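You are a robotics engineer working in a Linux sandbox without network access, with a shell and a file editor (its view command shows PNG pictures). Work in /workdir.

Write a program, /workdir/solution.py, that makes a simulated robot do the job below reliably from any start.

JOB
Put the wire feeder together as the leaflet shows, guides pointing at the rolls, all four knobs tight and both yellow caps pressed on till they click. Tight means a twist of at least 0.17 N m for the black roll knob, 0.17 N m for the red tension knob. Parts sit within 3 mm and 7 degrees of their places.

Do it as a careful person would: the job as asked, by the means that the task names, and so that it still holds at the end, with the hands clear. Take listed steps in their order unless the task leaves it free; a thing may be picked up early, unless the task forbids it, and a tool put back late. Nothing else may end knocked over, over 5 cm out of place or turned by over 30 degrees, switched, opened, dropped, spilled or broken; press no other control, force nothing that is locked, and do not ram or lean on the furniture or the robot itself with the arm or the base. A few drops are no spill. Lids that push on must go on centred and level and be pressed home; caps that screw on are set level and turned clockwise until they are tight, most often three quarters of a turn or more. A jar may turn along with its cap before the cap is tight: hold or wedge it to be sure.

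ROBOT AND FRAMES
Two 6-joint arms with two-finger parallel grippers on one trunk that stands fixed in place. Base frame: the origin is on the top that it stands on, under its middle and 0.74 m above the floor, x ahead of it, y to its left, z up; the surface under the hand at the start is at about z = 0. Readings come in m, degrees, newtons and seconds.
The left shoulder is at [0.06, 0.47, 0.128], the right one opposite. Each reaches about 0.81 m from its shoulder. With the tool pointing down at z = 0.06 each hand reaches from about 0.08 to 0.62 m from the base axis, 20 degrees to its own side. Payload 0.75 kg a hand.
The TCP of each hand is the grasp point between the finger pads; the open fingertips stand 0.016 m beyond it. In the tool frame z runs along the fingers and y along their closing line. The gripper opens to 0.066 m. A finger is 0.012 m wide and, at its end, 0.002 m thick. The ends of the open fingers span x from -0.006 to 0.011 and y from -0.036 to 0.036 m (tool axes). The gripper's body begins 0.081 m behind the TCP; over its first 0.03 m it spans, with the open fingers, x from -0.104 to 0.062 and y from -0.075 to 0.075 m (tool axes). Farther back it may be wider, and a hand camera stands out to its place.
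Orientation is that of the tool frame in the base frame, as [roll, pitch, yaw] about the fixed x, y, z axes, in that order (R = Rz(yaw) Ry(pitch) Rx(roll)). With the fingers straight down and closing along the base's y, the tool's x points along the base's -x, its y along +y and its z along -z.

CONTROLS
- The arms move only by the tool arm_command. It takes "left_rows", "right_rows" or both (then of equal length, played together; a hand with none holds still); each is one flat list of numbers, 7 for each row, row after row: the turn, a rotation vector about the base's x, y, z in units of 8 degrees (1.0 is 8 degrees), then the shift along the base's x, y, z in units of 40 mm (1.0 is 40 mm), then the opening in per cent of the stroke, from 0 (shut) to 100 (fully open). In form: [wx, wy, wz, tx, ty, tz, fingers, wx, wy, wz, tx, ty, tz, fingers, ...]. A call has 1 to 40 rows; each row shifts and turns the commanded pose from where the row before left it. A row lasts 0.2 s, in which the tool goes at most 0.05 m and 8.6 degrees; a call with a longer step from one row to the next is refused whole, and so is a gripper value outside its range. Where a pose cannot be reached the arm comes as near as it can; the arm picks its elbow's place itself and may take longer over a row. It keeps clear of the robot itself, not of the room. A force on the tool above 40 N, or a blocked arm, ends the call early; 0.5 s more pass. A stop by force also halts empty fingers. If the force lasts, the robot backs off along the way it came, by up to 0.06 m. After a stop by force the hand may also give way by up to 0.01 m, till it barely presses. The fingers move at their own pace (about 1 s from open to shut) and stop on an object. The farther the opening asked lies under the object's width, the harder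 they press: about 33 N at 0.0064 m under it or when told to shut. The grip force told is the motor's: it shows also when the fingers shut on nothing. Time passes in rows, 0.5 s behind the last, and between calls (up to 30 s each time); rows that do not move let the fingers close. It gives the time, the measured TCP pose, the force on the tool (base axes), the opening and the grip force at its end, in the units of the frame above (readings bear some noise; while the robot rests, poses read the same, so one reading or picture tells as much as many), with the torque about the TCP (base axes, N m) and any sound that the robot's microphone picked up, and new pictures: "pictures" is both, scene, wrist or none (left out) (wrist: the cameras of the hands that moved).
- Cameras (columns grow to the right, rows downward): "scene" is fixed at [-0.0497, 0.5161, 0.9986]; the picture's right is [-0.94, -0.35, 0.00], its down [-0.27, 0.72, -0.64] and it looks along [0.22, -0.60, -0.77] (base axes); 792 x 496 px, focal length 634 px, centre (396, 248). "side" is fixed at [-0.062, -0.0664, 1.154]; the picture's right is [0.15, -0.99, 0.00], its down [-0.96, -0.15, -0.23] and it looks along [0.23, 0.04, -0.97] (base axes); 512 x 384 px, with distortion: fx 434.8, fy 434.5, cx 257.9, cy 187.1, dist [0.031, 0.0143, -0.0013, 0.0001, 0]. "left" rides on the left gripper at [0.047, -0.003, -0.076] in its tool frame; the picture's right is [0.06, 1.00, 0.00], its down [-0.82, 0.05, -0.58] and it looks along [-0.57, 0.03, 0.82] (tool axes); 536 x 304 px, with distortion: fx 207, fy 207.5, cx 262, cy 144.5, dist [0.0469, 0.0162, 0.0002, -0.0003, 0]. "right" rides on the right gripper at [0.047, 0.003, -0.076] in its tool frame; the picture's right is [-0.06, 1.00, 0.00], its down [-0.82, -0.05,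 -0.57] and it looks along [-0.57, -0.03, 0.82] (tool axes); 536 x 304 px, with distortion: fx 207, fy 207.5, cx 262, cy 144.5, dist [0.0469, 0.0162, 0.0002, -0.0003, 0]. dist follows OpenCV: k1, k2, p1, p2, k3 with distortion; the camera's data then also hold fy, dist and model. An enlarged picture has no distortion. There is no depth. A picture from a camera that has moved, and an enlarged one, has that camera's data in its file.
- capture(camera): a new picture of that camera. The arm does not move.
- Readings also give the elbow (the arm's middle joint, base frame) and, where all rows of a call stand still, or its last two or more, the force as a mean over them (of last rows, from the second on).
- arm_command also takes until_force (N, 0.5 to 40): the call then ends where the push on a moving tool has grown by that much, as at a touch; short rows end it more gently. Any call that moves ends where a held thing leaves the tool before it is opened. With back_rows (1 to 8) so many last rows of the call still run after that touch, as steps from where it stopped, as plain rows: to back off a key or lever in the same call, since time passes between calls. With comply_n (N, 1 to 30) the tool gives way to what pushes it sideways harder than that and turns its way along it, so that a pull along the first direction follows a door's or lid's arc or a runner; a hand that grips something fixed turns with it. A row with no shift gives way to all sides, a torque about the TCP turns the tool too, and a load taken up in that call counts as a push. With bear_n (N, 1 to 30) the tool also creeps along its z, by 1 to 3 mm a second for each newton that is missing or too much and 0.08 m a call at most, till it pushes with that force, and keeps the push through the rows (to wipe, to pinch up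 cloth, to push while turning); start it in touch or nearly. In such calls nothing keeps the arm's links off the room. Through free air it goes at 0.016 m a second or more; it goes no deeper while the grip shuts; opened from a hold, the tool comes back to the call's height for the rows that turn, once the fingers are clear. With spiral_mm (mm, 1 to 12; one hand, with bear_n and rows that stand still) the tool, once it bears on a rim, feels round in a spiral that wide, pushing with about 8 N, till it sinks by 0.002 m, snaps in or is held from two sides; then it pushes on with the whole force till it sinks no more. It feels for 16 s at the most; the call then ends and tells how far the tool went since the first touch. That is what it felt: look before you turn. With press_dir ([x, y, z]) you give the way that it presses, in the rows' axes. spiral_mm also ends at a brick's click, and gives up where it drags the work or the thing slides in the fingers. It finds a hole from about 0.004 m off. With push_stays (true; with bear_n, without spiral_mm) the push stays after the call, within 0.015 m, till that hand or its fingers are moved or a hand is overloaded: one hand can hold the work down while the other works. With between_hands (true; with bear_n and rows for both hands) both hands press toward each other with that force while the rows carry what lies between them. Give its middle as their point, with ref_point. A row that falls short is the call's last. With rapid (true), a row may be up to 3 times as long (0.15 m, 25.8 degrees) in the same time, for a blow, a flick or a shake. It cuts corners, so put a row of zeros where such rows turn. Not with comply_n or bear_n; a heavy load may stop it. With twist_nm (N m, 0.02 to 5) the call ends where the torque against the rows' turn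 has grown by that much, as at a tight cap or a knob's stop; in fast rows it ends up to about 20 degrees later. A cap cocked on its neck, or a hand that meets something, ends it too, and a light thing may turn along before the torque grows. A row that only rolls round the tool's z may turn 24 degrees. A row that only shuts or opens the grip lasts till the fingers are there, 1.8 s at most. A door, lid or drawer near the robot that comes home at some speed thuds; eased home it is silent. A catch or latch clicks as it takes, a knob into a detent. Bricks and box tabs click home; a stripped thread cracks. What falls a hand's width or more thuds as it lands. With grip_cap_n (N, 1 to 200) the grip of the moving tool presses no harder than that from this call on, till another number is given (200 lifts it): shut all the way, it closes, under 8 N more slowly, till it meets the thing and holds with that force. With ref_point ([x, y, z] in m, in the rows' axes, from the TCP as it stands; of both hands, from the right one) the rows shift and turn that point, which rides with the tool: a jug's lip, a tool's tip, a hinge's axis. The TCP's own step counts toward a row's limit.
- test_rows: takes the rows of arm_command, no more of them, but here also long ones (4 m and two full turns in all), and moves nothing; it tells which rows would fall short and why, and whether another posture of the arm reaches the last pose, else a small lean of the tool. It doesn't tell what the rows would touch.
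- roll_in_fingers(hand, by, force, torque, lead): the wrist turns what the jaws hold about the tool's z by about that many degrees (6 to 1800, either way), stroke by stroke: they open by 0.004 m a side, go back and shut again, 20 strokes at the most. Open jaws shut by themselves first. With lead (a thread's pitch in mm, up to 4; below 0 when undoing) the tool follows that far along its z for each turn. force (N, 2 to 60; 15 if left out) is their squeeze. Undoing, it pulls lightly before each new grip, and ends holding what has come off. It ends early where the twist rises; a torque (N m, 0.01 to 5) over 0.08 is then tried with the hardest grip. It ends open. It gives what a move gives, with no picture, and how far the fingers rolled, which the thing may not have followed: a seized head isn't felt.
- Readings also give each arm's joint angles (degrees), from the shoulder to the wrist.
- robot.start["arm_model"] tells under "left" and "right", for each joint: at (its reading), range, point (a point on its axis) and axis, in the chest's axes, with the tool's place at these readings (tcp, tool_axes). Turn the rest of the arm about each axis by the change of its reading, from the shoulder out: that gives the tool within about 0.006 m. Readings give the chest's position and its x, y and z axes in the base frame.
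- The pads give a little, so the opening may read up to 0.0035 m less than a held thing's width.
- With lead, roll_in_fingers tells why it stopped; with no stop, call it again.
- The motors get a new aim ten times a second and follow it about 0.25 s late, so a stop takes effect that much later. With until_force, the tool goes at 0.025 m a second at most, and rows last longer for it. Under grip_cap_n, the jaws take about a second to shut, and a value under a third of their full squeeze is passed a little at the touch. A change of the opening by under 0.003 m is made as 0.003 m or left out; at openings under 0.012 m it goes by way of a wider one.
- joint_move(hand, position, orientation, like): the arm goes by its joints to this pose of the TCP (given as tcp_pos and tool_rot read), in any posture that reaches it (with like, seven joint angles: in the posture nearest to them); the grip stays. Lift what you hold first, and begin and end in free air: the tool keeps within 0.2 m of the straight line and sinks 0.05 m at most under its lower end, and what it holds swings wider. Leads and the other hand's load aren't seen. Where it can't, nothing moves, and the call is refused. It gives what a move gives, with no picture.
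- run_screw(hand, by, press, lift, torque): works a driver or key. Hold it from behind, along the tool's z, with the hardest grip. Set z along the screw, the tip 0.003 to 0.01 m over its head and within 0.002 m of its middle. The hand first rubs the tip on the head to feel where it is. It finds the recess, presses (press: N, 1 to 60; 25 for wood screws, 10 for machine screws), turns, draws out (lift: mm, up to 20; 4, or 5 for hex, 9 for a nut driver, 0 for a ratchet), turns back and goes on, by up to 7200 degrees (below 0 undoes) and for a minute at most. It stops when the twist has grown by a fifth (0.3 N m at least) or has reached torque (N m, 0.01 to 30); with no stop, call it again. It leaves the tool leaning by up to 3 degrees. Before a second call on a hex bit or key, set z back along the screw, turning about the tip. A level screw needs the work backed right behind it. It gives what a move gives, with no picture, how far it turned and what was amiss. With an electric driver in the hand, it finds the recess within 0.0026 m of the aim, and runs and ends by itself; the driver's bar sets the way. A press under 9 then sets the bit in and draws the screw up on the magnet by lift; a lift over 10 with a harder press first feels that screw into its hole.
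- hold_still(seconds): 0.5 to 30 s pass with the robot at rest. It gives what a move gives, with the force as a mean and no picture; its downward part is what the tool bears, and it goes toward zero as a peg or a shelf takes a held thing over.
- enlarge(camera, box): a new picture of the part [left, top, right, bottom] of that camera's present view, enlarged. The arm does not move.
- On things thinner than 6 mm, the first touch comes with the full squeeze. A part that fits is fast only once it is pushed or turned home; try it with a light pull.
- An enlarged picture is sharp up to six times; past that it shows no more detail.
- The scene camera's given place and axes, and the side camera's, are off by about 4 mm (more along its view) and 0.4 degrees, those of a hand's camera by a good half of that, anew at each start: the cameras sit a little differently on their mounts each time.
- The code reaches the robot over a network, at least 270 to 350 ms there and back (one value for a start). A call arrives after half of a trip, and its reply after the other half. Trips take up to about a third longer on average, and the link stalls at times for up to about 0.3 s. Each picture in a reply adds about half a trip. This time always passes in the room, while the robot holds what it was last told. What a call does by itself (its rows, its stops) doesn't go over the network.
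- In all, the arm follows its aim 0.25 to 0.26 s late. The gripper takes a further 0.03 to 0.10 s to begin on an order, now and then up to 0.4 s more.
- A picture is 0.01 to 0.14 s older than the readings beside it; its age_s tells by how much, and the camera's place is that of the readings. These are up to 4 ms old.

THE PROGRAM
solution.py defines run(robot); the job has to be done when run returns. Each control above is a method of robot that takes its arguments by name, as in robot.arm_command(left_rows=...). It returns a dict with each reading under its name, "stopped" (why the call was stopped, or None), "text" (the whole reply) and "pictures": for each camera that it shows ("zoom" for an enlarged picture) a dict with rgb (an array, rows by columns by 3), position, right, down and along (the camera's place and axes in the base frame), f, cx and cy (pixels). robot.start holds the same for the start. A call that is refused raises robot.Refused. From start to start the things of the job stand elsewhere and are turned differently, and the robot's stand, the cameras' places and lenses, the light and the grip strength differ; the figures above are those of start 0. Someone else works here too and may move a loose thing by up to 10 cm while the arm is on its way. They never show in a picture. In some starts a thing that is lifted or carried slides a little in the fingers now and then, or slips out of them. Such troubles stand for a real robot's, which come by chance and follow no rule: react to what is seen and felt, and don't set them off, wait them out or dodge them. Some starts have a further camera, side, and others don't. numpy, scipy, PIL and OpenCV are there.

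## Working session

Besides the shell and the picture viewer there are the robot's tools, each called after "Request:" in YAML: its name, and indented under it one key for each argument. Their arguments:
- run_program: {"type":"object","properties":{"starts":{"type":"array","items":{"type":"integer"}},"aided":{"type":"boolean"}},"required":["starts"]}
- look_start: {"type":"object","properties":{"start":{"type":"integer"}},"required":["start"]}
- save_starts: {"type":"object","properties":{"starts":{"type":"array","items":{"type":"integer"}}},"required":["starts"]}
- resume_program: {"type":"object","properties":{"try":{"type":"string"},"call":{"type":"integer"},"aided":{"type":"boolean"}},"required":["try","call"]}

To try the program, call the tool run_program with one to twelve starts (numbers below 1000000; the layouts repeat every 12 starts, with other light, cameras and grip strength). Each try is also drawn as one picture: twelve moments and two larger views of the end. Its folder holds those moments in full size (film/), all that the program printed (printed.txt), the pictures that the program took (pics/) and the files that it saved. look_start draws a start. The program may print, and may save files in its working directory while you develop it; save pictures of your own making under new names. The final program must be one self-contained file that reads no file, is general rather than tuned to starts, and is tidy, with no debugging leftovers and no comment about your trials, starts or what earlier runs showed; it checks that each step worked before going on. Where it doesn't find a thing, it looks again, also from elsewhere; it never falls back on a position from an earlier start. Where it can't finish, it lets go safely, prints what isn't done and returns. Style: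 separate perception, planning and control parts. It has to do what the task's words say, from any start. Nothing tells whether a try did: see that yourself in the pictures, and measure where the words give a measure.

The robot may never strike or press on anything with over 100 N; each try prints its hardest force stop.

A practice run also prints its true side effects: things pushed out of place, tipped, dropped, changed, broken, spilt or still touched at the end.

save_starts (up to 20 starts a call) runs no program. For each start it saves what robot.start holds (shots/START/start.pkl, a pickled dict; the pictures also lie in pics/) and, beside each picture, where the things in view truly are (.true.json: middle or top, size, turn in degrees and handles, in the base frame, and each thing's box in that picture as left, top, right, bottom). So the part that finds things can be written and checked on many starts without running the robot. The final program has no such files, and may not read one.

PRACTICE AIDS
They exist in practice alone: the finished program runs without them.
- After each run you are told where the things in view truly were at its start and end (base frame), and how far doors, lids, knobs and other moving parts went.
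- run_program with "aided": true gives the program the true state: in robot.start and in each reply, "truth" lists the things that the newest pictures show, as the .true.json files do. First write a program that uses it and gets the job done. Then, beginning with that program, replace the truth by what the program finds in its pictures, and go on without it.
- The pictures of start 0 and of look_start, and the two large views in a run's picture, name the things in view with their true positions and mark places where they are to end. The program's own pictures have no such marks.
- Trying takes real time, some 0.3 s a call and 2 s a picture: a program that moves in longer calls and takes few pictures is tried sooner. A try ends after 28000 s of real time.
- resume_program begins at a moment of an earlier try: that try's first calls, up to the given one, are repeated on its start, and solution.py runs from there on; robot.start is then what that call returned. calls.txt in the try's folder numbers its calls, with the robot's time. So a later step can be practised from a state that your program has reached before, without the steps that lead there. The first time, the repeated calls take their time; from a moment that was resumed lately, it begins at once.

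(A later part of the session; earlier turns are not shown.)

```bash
                for out in (0.2, 0.3, 0.4, 0.5) for way in np.arange(0, 111, 15) * DEG for yaw in np.arange(0, 360, 45) * DEG]

    def best_viewpoint(self, view, viewpoints, interest, angles):
        """Takes from a list the viewpoint that shows most of the table's points of interest, and gives its posture."""
        points, solids, mount = hand_points(FULL_OPENING), self.bench.solids(), self.calibration.mount()
        here = self.calibration.tool(angles)

        def gain(pose):
            grid = carry(inverse(pose @ mount), TABLE_GRID)
            effort = np.abs(step_between(here, pose)) @ (0.1, 0.1, 0.1, 1, 1, 1)
            return (interest * view.shows(view.pixels(grid), 12) * ramp(np.linalg.norm(grid, axis=1), 0.5, 0.3)).sum() / (2 + effort)

        viewpoints.sort(key=gain)
        while viewpoints:
            pose = viewpoints.pop()
            posture = self.posture(pose)
            if posture is not None and self.clearance(carry(pose, points), solids) >= 30 * MM:
                return posture
        return None
E
cat > src/60_arm.py <<'E'
# =============================================================================
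# Control: the arm
# =============================================================================

class Setback(Exception):
    """A move didn't work out; the step is taken up again after a fresh look."""


class Arm:
    """Moves the right arm and its fingers, and keeps its latest readings.

    Every move counts from where the arm is measured to be, which takes out its sag.
    """

    ROW_TURN, ROW_ROLL, ROW_SHIFT = 8 * DEG, 23 * DEG, 40 * MM
    STILL = np.zeros(6)

    def __init__(self, robot):
        self.robot = robot
        self.chain = Chain(robot.start)
        self.aperture = 100.0
        self.sounds = []
        self._take(robot.start)

    def _take(self, reply):
        self.reply = reply
        pose = frame(self.reading('tcp_pos'), Rotation.from_euler('xyz', self.reading('tool_rot') * DEG).as_matrix())
        self.angles = self.chain.solve(pose, self.reading('joint angles')[Chain.USED] * DEG)[0]
        self.opening = float(self.reading('grip_width'))
        if reply.get('heard'):
            self.sounds.append(str(reply['heard']))
        if reply.get('heard') or reply.get('stopped'): print('   >>', reply.get('heard'), '|', reply['stopped'])  #D
        return reply

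    def reading(self, name):
        return np.array(self.reply[f'right_{name}'], float)

    def send(self, steps, **options):
        """Plays steps of the tool (rotation vector and shift), one to a row; gives why it stopped, if it did."""
        steps = np.reshape(steps, (-1, 6))
        rows = np.c_[steps[:, :3] / self.ROW_TURN, steps[:, 3:] / self.ROW_SHIFT, np.full(len(steps), self.aperture)]
        return self._take(self.robot.arm_command(right_rows=rows.ravel().tolist(), **options))['stopped']

    def follow(self, path, pace=1.0, **options):
        """Goes through a list of postures; tells whether it got to the end unhindered."""
        steps = []
        for start, end in zip([self.angles, *path], path):
            count, excess = 1, np.inf
            while excess > 1:
                poses = [self.chain.pose(angles) for angles in np.linspace(start, end, count + 1)]
                leg = np.array([step_between(*pair) for pair in zip(poses, poses[1:])])
                excess = max(np.linalg.norm(leg[:, :3], axis=1).max() / self.ROW_TURN,
                             np.linalg.norm(leg[:, 3:], axis=1).max() / (pace * self.ROW_SHIFT))
                count = max(count + 1, int(count * excess))
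            steps.extend(leg)
        steps.append(self.STILL)
        return not any(self.send(steps[i:i + 40], **options) for i in range(0, len(steps), 40))

    def roll(self, axis, angle, sink=0.0, **options):
        """Turns the tool about an axis along its fingers; gives why it stopped, if it did."""
        count = int(abs(angle) / self.ROW_ROLL) + 1
        return self.send([np.r_[axis * angle, -sink * Z] / count] * count, **options)

    def bear(self, force, steps=(STILL, STILL), **options):
        """Sinks until the tool bears down with this force, and keeps that up through the steps."""
        return self.send(steps, bear_n=force, press_dir=[0.0, 0.0, -1.0], **options)

    def set_opening(self, opening):
        """The opening that the fingers take during the next move."""
        self.aperture = float(np.clip(100 * opening / FULL_OPENING, 0, 100))

    def open(self, opening):
        self.set_opening(opening)
        self.send([self.STILL])

    def shut(self, force=200):
        self.set_opening(0)
        self.send([self.STILL] * 2, grip_cap_n=force)
E
cat > src/70_job.py <<'E'
# =============================================================================
# Control: the job
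# =============================================================================

class Fitter:
    """Carries out the leaflet's steps with the right hand, looking and feeling as it goes."""

    TRIES = 8
    TIGHT = 0.33

    def __init__(self, robot, arm, plate):
        self.robot, self.arm = robot, arm
        mount = inverse(arm.chain.pose(Arm(robot).angles)) @ View(robot.start['pictures']['right']).pose
        self.calibration = Calibration(arm.chain, mount, plate)
        self.bench = Bench(self.calibration)
        self.planner = Planner(self.bench)
        self.held = None
        self.held_width = 0.0
        self.view = None

    # ---- looking

    def tool(self):
        return self.calibration.tool(self.arm.angles)

    def picture(self):
        return self.robot.capture(camera='right')['pictures']['right']

    def look(self):
        """Takes a picture with the hand camera and learns from it about the held part or the loose ones."""
        picture = self.picture()
        self.view = self.bench.take_in(picture, self.arm.angles, self.arm.opening, self.held)
        if self.held:
            self.bench.see_held(picture, self.arm.opening, self.held)
        else:
            self.bench.scan(self.view)
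        return self.view

    def get_bearings(self):
        """Looks at the plate from several sides to learn the arm's errors, and finds the leaflets."""
        views = []
        for shift, yaw in (((-0.06, 0, 0.2), 180), ((-0.02, -0.1, 0.17), 235), ((0, -0.07, 0.09), 275),
                           ((-0.03, 0.06, 0.16), 140), ((0, 0.05, 0.085), 95)):
            pose = upright(self.calibration.plate()[:3, 3] + shift, yaw * DEG) @ FINGERS_DOWN
            if self.planner.posture(pose) is None:
                continue
            self.travel(self.planner.posture(pose))
            picture = self.picture()
            self.calibration.see_fingers(View(picture), self.arm.opening)
            views.append(self.bench.take_in(picture, self.arm.angles, self.arm.opening))
        if sum(view.shows_plate for view in views) < 3:
            raise Setback('the feeder plate is not where it seemed to be')
        fixed = [View(picture) for name, picture in self.robot.start['pictures'].items() if name in ('scene', 'side')]
        self.bench.leaflets = find_leaflets(views + fixed, [1.0] * len(views) + [0.3] * len(fixed))
        for self.view in views:
            self.bench.scan(self.view)

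    def search(self, kinds, near=None, looks=12):
        """Looks over the table, first around a given place, until no part of these kinds is missing."""
        interest = 1.0 / (1 + 10 * self.bench.times_seen) if near is None else np.exp(-np.linalg.norm(TABLE_GRID - near, axis=1) / 0.06)
        interest = interest * self.bench.open_table()
        viewpoints = self.planner.viewpoints()
        for _ in range(looks):
            if not set(kinds) & set(self.bench.missing()):
                return
            posture = self.planner.best_viewpoint(self.view, viewpoints, interest, self.arm.angles)
            if posture is None:
                return
            print('  search', [k.name for k in self.bench.missing()])  #D
            self.travel(posture, FULL_OPENING)
            interest = interest * (1 - 0.9 * self.bench.table_in(self.look()))

    # ---- moving

    def move(self, path, pace=1.0):
        unhindered = self.arm.follow(path, pace)
        self.check_hold()
        if not unhindered:
            raise Setback(f'a move was stopped: {self.arm.reply["stopped"]}')

    def check_hold(self):
        if self.held and abs(self.arm.opening - self.held_width) > 4 * MM:
            self.held = None
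            raise Setback('the part is not in the fingers')

    def travel(self, posture, opening=None):
        """Goes to a posture over whatever is in the way, the fingers taking a new opening as it goes."""
        if opening:
            self.arm.set_opening(opening)
        self.move(self.planner.route(self.arm.angles, posture, max(opening or 0, self.arm.opening), self.held))

    def go(self, pose, pace):
        """A short, straight move."""
        posture = self.calibration.angles_for(pose, self.arm.angles)
        if posture is None:
            raise Setback('a pose is out of reach')
        self.move([posture], pace)
        miss = step_between(pose, self.tool())
        print(f"   t={self.arm.reply['t']} miss", miss[:3] / DEG, miss[3:] / MM, 'F', self.arm.reading('ft_force'))  #D
        return miss[3:]

    def rise(self, height):
        self.go(self.planner.above(self.tool(), height), 0.4)

    def lower_to(self, pose, tolerance, last_leg):
        """Comes down to a pose in stages, each making up for where the soft joints left the one before."""
        for _ in range(3):
            miss = self.go(self.planner.above(pose, last_leg), 0.25)
            if np.linalg.norm(miss[:2]) < 1.5 * tolerance:
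                break
            self.go(self.planner.above(pose, last_leg + 25 * MM), 0.4)
        for _ in range(3):
            miss = self.go(pose, 0.12)
            if miss[2] < 1.5 * MM and np.linalg.norm(miss[:2]) < tolerance:
                break
        return miss

    # ---- fetching

    def pick_up(self, step):
        """Finds a part for the step, checks from close by that it is still there, and lifts it."""
        for _ in range(6):
            part, grasp = self.choose(step)
            self.travel(grasp.hover, grasp.opening)
            planned_at, part.seen_from = part.pose, np.inf
            self.look()
            if part not in self.bench.loose:
                print('  GONE')  #D
                self.search([step.kind], planned_at[:3, 3])
            elif np.abs(step_between(planned_at, part.pose) * (0.05, 0.05, 0.05, 1, 1, 1)).max() < 6 * MM:
                break
        else:
            raise Setback('the part does not stay where it was seen')
        goal = part.pose @ inverse(planned_at) @ grasp.tool
        print('  grasp', goal[:3, 3] / MM, 'lean', round(180 - tilt_of(goal) / DEG), 'q', grasp.hover / DEG, 'open', grasp.opening / MM, 'cost', round(grasp.cost, 2))  #D
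        miss = self.lower_to(goal, 2 * MM, 20 * MM)
        if np.linalg.norm(miss) > 7 * MM:
            raise Setback('the fingers did not get down beside the part')
        self.arm.shut()
        self.bench.loose.remove(part)
        self.held, self.held_width = Part(part.kind, shifted(grasp.hold, (inverse(self.tool()) @ goal)[:3, 3] * (1, 0, 1))), grasp.width - MM
        print('   width', self.arm.opening / MM, self.arm.reading('grip_force'))  #D
        self.check_hold()
        self.rise(self.planner.HOVER + 10 * MM)

    def choose(self, step):
        """The known part that is best to take for a step, and the grasp for it."""
        for _ in range(2):
            parts = [part for part in self.bench.loose if part.kind is step.kind]
            options = [(part, self.planner.grasp_for(part, step, self.arm.angles)) for part in parts]
            options = [(part, grasp) for part, grasp in options if grasp]
            if options:
                return min(options, key=lambda option: option[1].cost + 5 * (not self.planner.placement(step, option[1].hold, option[1].hover)))
            self.search([step.kind], looks=20)
        raise Setback('no such part was found where the hand can take it')

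    def let_go(self, gap=5 * MM):
        """Opens the fingers a little, and draws them up without brushing the part."""
        holding = self.tool()
        self.held = None
        self.arm.open(self.held_width + MM + 2 * gap)
        self.go(self.planner.above(holding, 58 * MM), 0.35)

    def set_down(self):
        """Stands the held part on a free spot, to take it up again in a better way."""
        goal = self.planner.set_down(self.held, self.arm.opening, self.arm.angles)
        if goal is None:
            raise Setback('there is no free spot to set the part down')
        spot = goal @ self.held.pose
        print('  set down at', spot[:3, 3] / MM)  #D
        self.travel(self.planner.posture(self.planner.above(goal, self.planner.HOVER)))
        self.look()
        self.lower_to(shifted(spot @ inverse(self.held.pose), 3 * MM * Z), 6 * MM, 15 * MM)
        self.arm.bear(2)
        self.bench.loose.append(Part(self.held.kind, upright((self.tool() @ self.held.pose)[:3, 3] * (1, 1, 0), heading(spot[:3, 0]))))
        self.let_go(10 * MM)
        self.look()

    # ---- fitting

    def off_seat(self, step):
        """How far the held part is from its seat: aside, and above."""
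        offset = (self.tool() @ self.held.pose)[:3, 3] - self.bench.seat(step)[:3, 3]
        print(f"   t={self.arm.reply['t']} off seat", offset / MM, 'tilt', round(tilt_of(self.tool() @ self.held.pose) / DEG, 1))  #D
        return np.linalg.norm(offset[:2]), offset[2]

    def is_down(self, step):
        aside, above = self.off_seat(step)
        return aside < 4 * MM and above < step.rest + 2.2 * MM

    def insert(self, step):
        """Brings the held part over its seat and works it down; tells whether the grasp allowed that."""
        for _ in range(4):
            placement = self.planner.placement(step, self.held.pose, self.arm.angles)
            if placement is None:
                return False

            def over_seat(height):
                return shifted(self.bench.seat(step) @ placement[1] @ inverse(self.held.pose), (step.entry + height) * Z)

            self.travel(self.planner.posture(over_seat(34 * MM)))
            self.look()
            if self.planner.placement(step, self.held.pose, self.arm.angles) is None:
                return False
            self.lower_to(over_seat(4 * MM), 1.5 * MM, 12 * MM)
            self.arm.bear(3)
            for stage in range(3):
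                self.check_hold()
                if self.is_down(step):
                    break
                self.feel_in(step, stage)
            self.check_hold()
            self.look()
            if self.is_down(step):
                return True
            self.go(over_seat(40 * MM), 0.3)
        raise Setback('the part does not go down onto its seat')

    def feel_in(self, step, stage):
        """Seeks the fit for a part that bears on a rim: in a spiral, or by turning it to and fro."""
        print('   FEEL', stage)  #D
        partly_in = self.off_seat(step)[1] < step.entry - 3.5 * MM
        if step.kind.period and (stage == 1) != partly_in:
            swings = np.repeat((1, -1, -1, 1), 4)[:, None] * np.r_[Z * 1.2 * DEG, 0, 0, 0]
            self.arm.bear(4, swings)
        else:
            self.arm.bear(6, spiral_mm=4)

    def press_home(self, step):
        """Presses the held cap down till it clicks."""
        for force in (22, 30):
            if self.clicked():
                return
            self.arm.bear(force)
            self.off_seat(step)  #D
        if not self.clicked():
            raise Setback('the cap did not click')

    def clicked(self):
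        return any(word in sound for sound in self.arm.sounds for word in ('snap', 'click'))

    def over_knob(self, step, height, roll):
        """The posture for gripping a knob that stands this high over its seat, with the wrist rolled so."""
        seat, tool = self.bench.seat(step), self.tool()
        place = seat[:3, 3] + (height + step.kind.grips[0][0][2] + PINCH[2] + 1.5 * MM) * Z
        pose = upright(place, heading(tool[:3, 0]) + self.arm.angles[5] - roll) @ FINGERS_DOWN
        return self.calibration.angles_for(pose, np.r_[self.arm.angles[:5], roll])

    def regrip_knob(self, step, height, roll, force):
        """Lets go of the knob, rolls the wrist back and grips again; gives the axis to turn about."""
        arm = self.arm
        self.held = None
        arm.open(step.kind.grips[0][2] + 13 * MM)
        arm.roll(arm.chain.pose(self.over_knob(step, height, roll))[:3, 2], roll - arm.angles[5])
        posture = self.over_knob(step, height, arm.angles[5])
        for _ in range(3):
            miss = self.go(self.calibration.tool(posture), 0.3)
            if np.linalg.norm(miss * (1, 1, 0.6)) < 2 * MM:
                break
        arm.shut(force)
        if abs(arm.opening - step.kind.grips[0][2] + MM) > 4 * MM:
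            raise Setback('the knob is not between the fingers')
        return arm.chain.pose(posture)[:3, 2]

    def screw_down(self, step):
        """Runs a knob down its thread with a light grip, then tightens it slowly with the full one."""
        arm, height = self.arm, step.rest - MM
        for _ in range(14):
            axis = self.regrip_knob(step, height, -163 * DEG, 15)
            stopped = arm.roll(axis, 325 * DEG, sink=MM, twist_nm=0.15)
            print(f"   t={arm.reply['t']} stroke", round(arm.angles[5] / DEG), arm.reading('ft_torque')[2], arm.opening)  #D
            height = max(0.0, height - MM)
            if (stopped or arm.reading('ft_torque')[2] > 0.13) and self.tighten(step, height):
                return
        raise Setback('the knob does not get tight')

    def tighten(self, step, height):
        axis, twists = self.regrip_knob(step, height, -60 * DEG, 200), []
        while len(twists) < 20 and (len(twists) < 4 or max(twists[-3:]) > 0.12):
            self.arm.roll(axis, 4 * DEG)
            twists.append(self.arm.reading('ft_torque')[2])
            if len(twists) > 1 and min(twists[-2:]) >= self.TIGHT - 0.04 and max(twists[-2:]) >= self.TIGHT:
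                print('   tight', [float(t) for t in twists])  #D
                return True
        print('   not tight', [float(t) for t in twists])  #D
        return False

    def carry_out(self, step):
        """One go at a step, from finding the part to checking it on its seat."""
        for _ in range(4):
            if not self.held:
                self.pick_up(step)
            self.arm.sounds.clear()
            if self.insert(step):
                break
            self.set_down()
        else:
            raise Setback('the part cannot be taken up in a way that fits')
        if step.fastening == 'snap':
            self.press_home(step)
        elif step.fastening == 'thread':
            self.screw_down(step)
        self.bench.fitted.append(step)
        self.let_go()
        self.arm.open(FULL_OPENING)
        self.bench.see_seated(self.look(), step)

    def do(self, step):
        print('=====', step, 'call', len(self.robot.log) - 1)  #D
        for _ in range(self.TRIES):
            try:
                return self.carry_out(step)
            except Setback as setback:
                print(f'{step}: {setback}; trying again')
                print('  SETBACK at call', len(self.robot.log) - 1)  #D
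                place = self.tool()[:3, 3] * (1, 1, 0)
                self.rise(50 * MM)
                if not self.held:
                    self.arm.open(FULL_OPENING)
                    self.look()
                    self.search([step.kind], place)
        raise Setback(f'{step} is not fitted')


def run(robot):
    arm = Arm(robot)
    plate = find_plate([View(picture) for name, picture in robot.start['pictures'].items() if name != 'left'])
    fitter = Fitter(robot, arm, plate)
    global FITTER; FITTER = fitter  #D
    fitter.get_bearings()
    fitter.search(fitter.bench.missing())
    for step in LEAFLET_STEPS:
        fitter.do(step)
    fitter.rise(0.08)
E
python3 - <<'E'
p='/workdir/src/45_bench.py'; s=open(p).read()
s=s.replace('''        self.fitted = []
''','''        self.fitted = []
        self.times_seen = np.zeros(len(TABLE_GRID))
        self.times_bare = np.zeros(len(TABLE_GRID))
''')
s=s.replace("shifted(self.seat(step), step.rest * Z * 0)","self.seat(step)")
s=s.replace('''    def scan(self, view):
        pass
''','''    def table_in(self, view):
        """How well a view shows each point of the table's grid (0 to 1)."""
        grid = carry(inverse(view.pose), TABLE_GRID + 5 * MM * Z)
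        shown = view.shows(view.pixels(grid), 12)
        for shape, pose in self.solids():
            back = inverse(pose)
            shown[shown] = ~shape.hides(carry(back, view.pose[:3, 3]), carry(back @ view.pose, grid[shown]), 3 * MM)
        return shown * ramp(np.linalg.norm(grid, axis=1), 0.5, 0.3)

    def open_table(self):
        """Which points of the table's grid lie clear of everything known."""
        return np.min([shape.clearance(carry(inverse(pose), TABLE_GRID + 5 * MM * Z)) for shape, pose in self.solids()], axis=0) > 0

    def bare_table(self):
        """Which points of the table's grid lie well inside what was seen to be bare table."""
        doubtful = TABLE_GRID[self.times_bare <= 0.6 * self.times_seen + 0.1]
        inside = (np.abs(TABLE_GRID - TABLE_GRID.mean(axis=0)) < np.ptp(TABLE_GRID, axis=0) / 2 - 0.04)[:, :2].all(axis=1)
        return inside & (cKDTree(doubtful).query(TABLE_GRID)[0] > 0.032)

    def scan(self, view):
        """Brings the list of loose parts up to date with what a view shows."""
        colours, shown = Colours(view), self.table_in(view)
        pixels = view.pixels_of_base(TABLE_GRID).astype(np.float32)[None]
        self.times_seen += shown
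        self.times_bare += shown * cv2.remap(colours.wood(), pixels, None, cv2.INTER_LINEAR)[0]
        self.scan_parts(view, colours)
''')
open(p,'w').write(s)
p='/workdir/src/35_colour.py'; s=open(p).read()
s=s.replace('''    def teal(self):''','''    def wood(self):
        return ramp(np.hypot(self.redder, self.bluer), 0.28, 0.16) * ramp(self.lighter, -1.2, -0.8)

    def teal(self):''')
open(p,'w').write(s)
p='/workdir/src/00_head.py'; s=open(p).read()
s=s.replace("from scipy.spatial.transform","from scipy.spatial import cKDTree\nfrom scipy.spatial.transform").replace("dataclass, field","dataclass")
open(p,'w').write(s)
E
cat > dev/aid.py <<'E'
TN={'blue wire guide':BLUE_GUIDE,'white wire guide':WHITE_GUIDE,'brass wire guide':BRASS_GUIDE,'drive roll':ROLL,'black roll knob':ROLL_KNOB,'pressure arm':LEVER,'yellow pivot cap':CAP,'red tension knob':TENSION_KNOB}
TOFF={BLUE_GUIDE:(-4,0,0),BRASS_GUIDE:(-2.5,0,0),LEVER:(0,16.5,0)}
def true_pose(t): return upright((*t['centre'][:2],0),t.get('yaw',0)*DEG)@frame(np.array(TOFF.get(TN[t['name']],(0,0,0)))*MM)
E
cat > dev/stub.py <<'E'
def _scan(self,view,colours):
    e=[e for e in LOG.log if 'right' in e[2]['pictures'] and (_cv.imdecode(np.frombuffer(e[2]['pictures']['right']['png'],np.uint8),1)==view.rgb).all()] if len(LOG.log)<16 else [LOG.log[-1]]
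    for t in e[-1][2].get('truth',[]):
        if t['name'] not in TN or t['centre'][2]>.03: continue
        k=TN[t['name']]; P=true_pose(t)
        if t.get('tilt',0)>20: print('  TIPPED',t); raise RuntimeError('tipped')
        old=[p for p in self.loose if p.kind is k and np.linalg.norm(p.pose[:3,3]-P[:3,3])<.02]
        d=np.linalg.norm(view.pose[:3,3]-P[:3,3])
        if old and d>old[0].seen_from: continue
        f=locate(view,k.shape,inverse(view.pose)@P,in_axes(scatter((.2,.2,4),(4,4,.7)),view.pose[:3,:3].T),self.screens(view,old[0] if old else None)); Q=view.pose@f.pose
        if f.count<60 or f.support<.25 or d>.45: continue
        Q=upright((*Q[:2,3],0),heading(Q[:3,0]) if k.period else 0)
        if old: old[0].pose=Q; old[0].seen_from=d
        else:
            same=[p for p in self.loose if p.kind is k]
            if k not in self.missing() and same: print('  MOVED',t); self.loose.remove(min(same,key=lambda p:np.linalg.norm(p.pose[:3,3]-P[:3,3])+(p.seen_from<9)))
            self.loose.append(Part(k,Q,d))
    for p in list(self.loose):
        if p.seen_from>9 and np.linalg.norm(view.pose[:2,3]-p.pose[:2,3])<.12: self.loose.remove(p)
Bench.scan_parts=_scan
Fitter.TRIES=3
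E
cat > dev/offline.py <<'E'
"""Replays a logged run through the present program (no robot)."""
import sys,os,subprocess,pickle
run=sys.argv[1]; n=int(sys.argv[2]) if len(sys.argv)>2 else 10**6
sys.path.insert(0,'/workdir/dev'); from build import source
s=source()+''.join('\n'+open(f).read() for f in sys.argv[3:])+f'\n_RESUME={(run,n)!r}\n'+open('/workdir/dev/logwrap.py').read()
open('/workdir/tmp/off_solution.py','w').write(s); sys.path.insert(0,'/workdir/tmp'); import off_solution as S
class R:
    class Refused(Exception): pass
    def __getattr__(s,k): raise SystemExit('end of log at '+k)
S.LOG=S._Log(R()); S._run(S.LOG)
E
python3 dev/build.py dev dev/aid.py dev/stub.py; cd dev; cat > plan_test.py <<'E'
from util import *
from feeder import *
from layouts import truth
import time
exec(open('/workdir/dev/aid.py').read())
def bench_of(s):
    st=pickle.load(open(f'/workdir/shots/{s}/start.pkl','rb')); ch=Chain(st); cal=Calibration(ch,frame((.047,.003,-.076),turn(np.array([-26.87,-28.52,90.2])*DEG)),upright((.27,-.17-(.05 if s%12==7 else 0),.035),-90*DEG))
    b=Bench(cal); b.loose=[Part(TN[t['name']],true_pose(t)) for t in truth(s) if t['name'] in TN]
    V=[View(st['pictures'][c]) for c in ('scene','side')]; b.leaflets=find_leaflets(V,[1,1]); b.times_seen[:]=1; b.times_bare[:]=1
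    return b,Planner(b)
if __name__=='__main__':
  for s in range(12):
    b,p=bench_of(s); q=p.chain.rest; t=time.time(); o=''
    for st in LEAFLET_STEPS:
        opts=[(x,p.grasp_for(x,st,q)) for x in b.loose if x.kind is st.kind]; ok=[z for z in opts if z[1]]
        if not ok: o+=f' NONE:{st.kind.name}{opts[0][0].pose[:2,3]*1000}'; b.loose.remove(opts[0][0]); continue
        x,g=min(ok,key=lambda z:z[1].cost+5*(not p.placement(st,z[1].hold,z[1].hover))); pl=p.placement(st,g.hold,g.hover); p.route(q,g.hover,g.opening); b.loose.remove(x)
        o+=f" {180-tilt_of(g.tool)/DEG:.0f}/{g.cost:.1f}/"+(f'{pl[0]:.1f}' if pl else 'relay'+('' if p.set_down(Part(x.kind,g.hold),g.width,g.hover) is not None else 'FAIL'))
        if pl: q=p.posture(shifted(b.seat(st)@pl[1]@inverse(g.hold),(st.entry+.034)*Z)); p.route(g.hover,q,g.width,Part(x.kind,g.hold))
        b.fitted.append(st)
    print(s,o,round(time.time()-t))
E
python3 plan_test.py
```

```text
   leaflet [ 590.4 -166.1    0. ] -93.6432351178614 1.1980735693069602
   leaflet [563.2 330.1   0. ] -89.67275341229313 0.8798273922818209
0  0/1.3/0.3 0/4.0/0.2 0/2.9/0.4 12/0.1/0.6 0/0.1/0.1 0/0.1/0.0 0/0.1/0.0 0/0.1/0.2 0/0.1/0.2 0/0.1/0.1 0/0.2/0.1 0/0.1/0.0 0/0.2/0.0 10
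   leaflet [ 607.7 -192.7    0. ] -89.06892109096819 1.2070113398607532
   leaflet [563.4 331.6   0. ] -88.63152528486081 0.31488589477080564
1  0/1.4/0.3 0/3.0/0.1 0/0.1/0.6 12/0.1/0.3 0/0.2/0.2 12/0.2/0.0 0/0.8/0.0 0/0.3/0.4 0/0.4/0.5 0/0.1/0.1 0/0.3/0.1 0/0.4/0.0 0/0.4/0.0 9
   leaflet [ 601.3 -184.6    0. ] -86.01190420545787 1.1837327743866122
   leaflet [558.5 329.8   0. ] -90.47135011139943 0.5524775740489936
2  12/0.2/0.7 0/0.1/0.1 0/0.2/0.1 0/0.2/0.1 22/0.1/relay 0/0.1/0.0 50/0.6/relay 0/0.3/0.5 0/0.2/0.5 0/0.1/0.1 0/0.1/0.1 0/0.1/0.0 0/0.1/0.0 15
   leaflet [ 618.3 -146.9    0. ] -92.47380681232026 1.1520807957033121
   leaflet [560.7 331.    0. ] -88.02999170812765 0.5998574218555137
3  0/0.2/0.3 0/0.1/0.2 0/0.5/0.4 0/0.2/0.2 0/0.3/0.2 12/0.1/0.0 32/0.4/relay 0/0.4/0.3 0/0.4/0.5 0/0.5/0.1 0/0.8/0.1 0/0.1/0.0 0/0.2/0.1 10
   leaflet [ 614.5 -199.4    0. ] -87.73329460759375 1.2699388593607221
   leaflet [565.9 340.    0. ] -89.80977781180852 1.005099498638883
4  0/3.0/0.4 0/1.1/0.1 22/0.3/relay 0/0.1/0.1 12/0.1/1.2 0/0.1/0.0 22/0.1/relay 0/2.6/0.6 0/0.8/0.4 0/0.1/0.1 0/0.1/0.1 0/0.1/0.0 0/0.1/0.0 10
   leaflet [ 539.9 -275.8    0. ] -87.75428384191163 1.3262526652120195
   leaflet [548.4 336.9   0. ] -89.45393509329699 0.9463733170654336
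5  0/7.2/0.2 0/0.1/0.1 0/1.8/0.5 12/0.1/0.0 0/1.4/0.2 0/0.1/0.0 32/0.2/relay 0/0.4/0.3 0/0.7/0.3 0/1.0/0.1 0/0.6/0.1 0/0.3/0.0 0/0.1/0.0 11
   leaflet [ 599.9 -184.     0. ] -84.23104255622155 1.2006488401815285
   leaflet [560.3 332.3   0. ] -90.3211982690034 0.7096497562140798
6  0/1.2/0.1 NONE:white guide[302. -39.] 0/0.2/0.6 12/1.9/0.3 22/0.1/relay 0/0.1/0.0 32/0.1/relay 0/0.2/0.2 0/0.4/0.5 0/0.2/0.1 0/0.4/0.1 0/0.1/0.0 0/0.1/0.0 14
   leaflet [559.9 292.2   0. ] -89.11176307475492 0.885232176956219
   leaflet [ 563.1 -233.5    0. ] -104.79512321428669 0.9044996380562391
   ROUTE TIGHT [-18]
7  0/0.8/0.2 51/6.5/relay 0/1.3/0.4 0/0.2/0.2 0/0.2/0.2 0/0.1/0.0 22/0.1/relay 0/0.2/0.3 0/0.5/0.4 0/0.1/0.1 0/0.9/0.1 0/0.1/0.0 0/0.2/0.0 10
   leaflet [ 570.1 -174.4    0. ] -83.83702822498866 1.0414300087294894
   leaflet [559.9 339.3   0. ] -89.56534992726921 0.7943502386487443
8  10/5.5/0.5 0/1.7/0.2 12/0.3/0.2 0/0.2/0.1 22/0.2/relay 0/1.6/0.1 42/2.5/relay 0/0.5/0.6 0/1.4/0.2 0/0.1/0.1 0/0.1/0.1 0/0.1/0.0 0/0.2/0.0 16
   leaflet [ 598.2 -205.8    0. ] -87.11120105408794 1.2865928180343829
   leaflet [559.4 340.7   0. ] -87.29967246903243 1.052871450386368
9  0/1.4/0.2 0/0.1/0.1 0/5.9/0.6 0/0.3/0.1 12/0.1/0.2 0/0.1/0.0 42/0.1/relay 0/0.2/0.2 0/0.2/0.6 0/0.1/0.1 0/0.1/0.1 0/0.1/0.0 0/0.2/0.0 14
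   leaflet [ 622.7 -125.1    0. ] -92.20048977298727 0.9111208540129545
   leaflet [557.9 362.7   0. ] -87.98101748409324 0.7277598605448237
10  0/0.3/0.1 0/0.1/0.1 0/0.7/0.7 0/0.5/0.1 0/1.9/0.2 0/0.3/0.0 22/0.2/relay 0/0.1/0.4 0/1.7/0.6 0/0.1/0.1 0/0.1/0.1 0/0.1/0.0 0/0.5/0.0 9
   leaflet [ 611.7 -213.8    0. ] -90.6313835169805 1.142650511292024
   leaflet [554.5 334.2   0. ] -89.05935340694951 0.8638246521231929
11  12/0.2/0.4 0/2.0/0.2 0/0.2/0.4 0/0.1/0.1 12/1.2/0.3 0/0.6/0.0 22/0.1/relay 0/0.2/0.2 0/0.3/0.5 0/0.1/0.1 0/0.2/0.1 0/0.1/0.0 0/0.2/0.0 9
```

```bash
cd /workdir; ls; wc -l src/* dev/*; ls runs
```

```text
dev
mont.py
pics
runs
shots
solution.py
src
start0
tmp
    11 src/00_head.py
   232 src/10_geometry.py
   122 src/20_shapes.py
    41 src/25_hand.py
   218 src/30_fit.py
    90 src/35_colour.py
    84 src/40_calibration.py
   101 src/45_bench.py
    66 src/50_kinematics.py
   192 src/55_planner.py
    78 src/60_arm.py
   334 src/70_job.py
     3 dev/aid.py
    18 dev/armerr0.py
    35 dev/armerr1.py
    15 dev/build.py
    32 dev/e1.py
    48 dev/e2.py
    21 dev/e3.py
    22 dev/e4.py
    11 dev/e5.py
    25 dev/e6.py
    86 dev/exp.py
  1591 dev/feeder.py
    20 dev/fing.py
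    34 dev/fing2.py
    16 dev/fric.py
    14 dev/layouts.py
    37 dev/logwrap.py
    19 dev/mover.py
    10 dev/offline.py
    32 dev/parts0.py
    21 dev/plan_test.py
    63 dev/plate0.py
    39 dev/plate1.py
    43 dev/plate2.py
    33 dev/shapecal.py
    21 dev/stub.py
    22 dev/t1.py
    27 dev/util.py
  3927 total
002_start0
003_start0
004_start0
004_start2
004_start6
005_start1
005_start10
005_start3
006_start0
006_start2
006_start6
007_start1
007_start7
008_start1
009_start1
```

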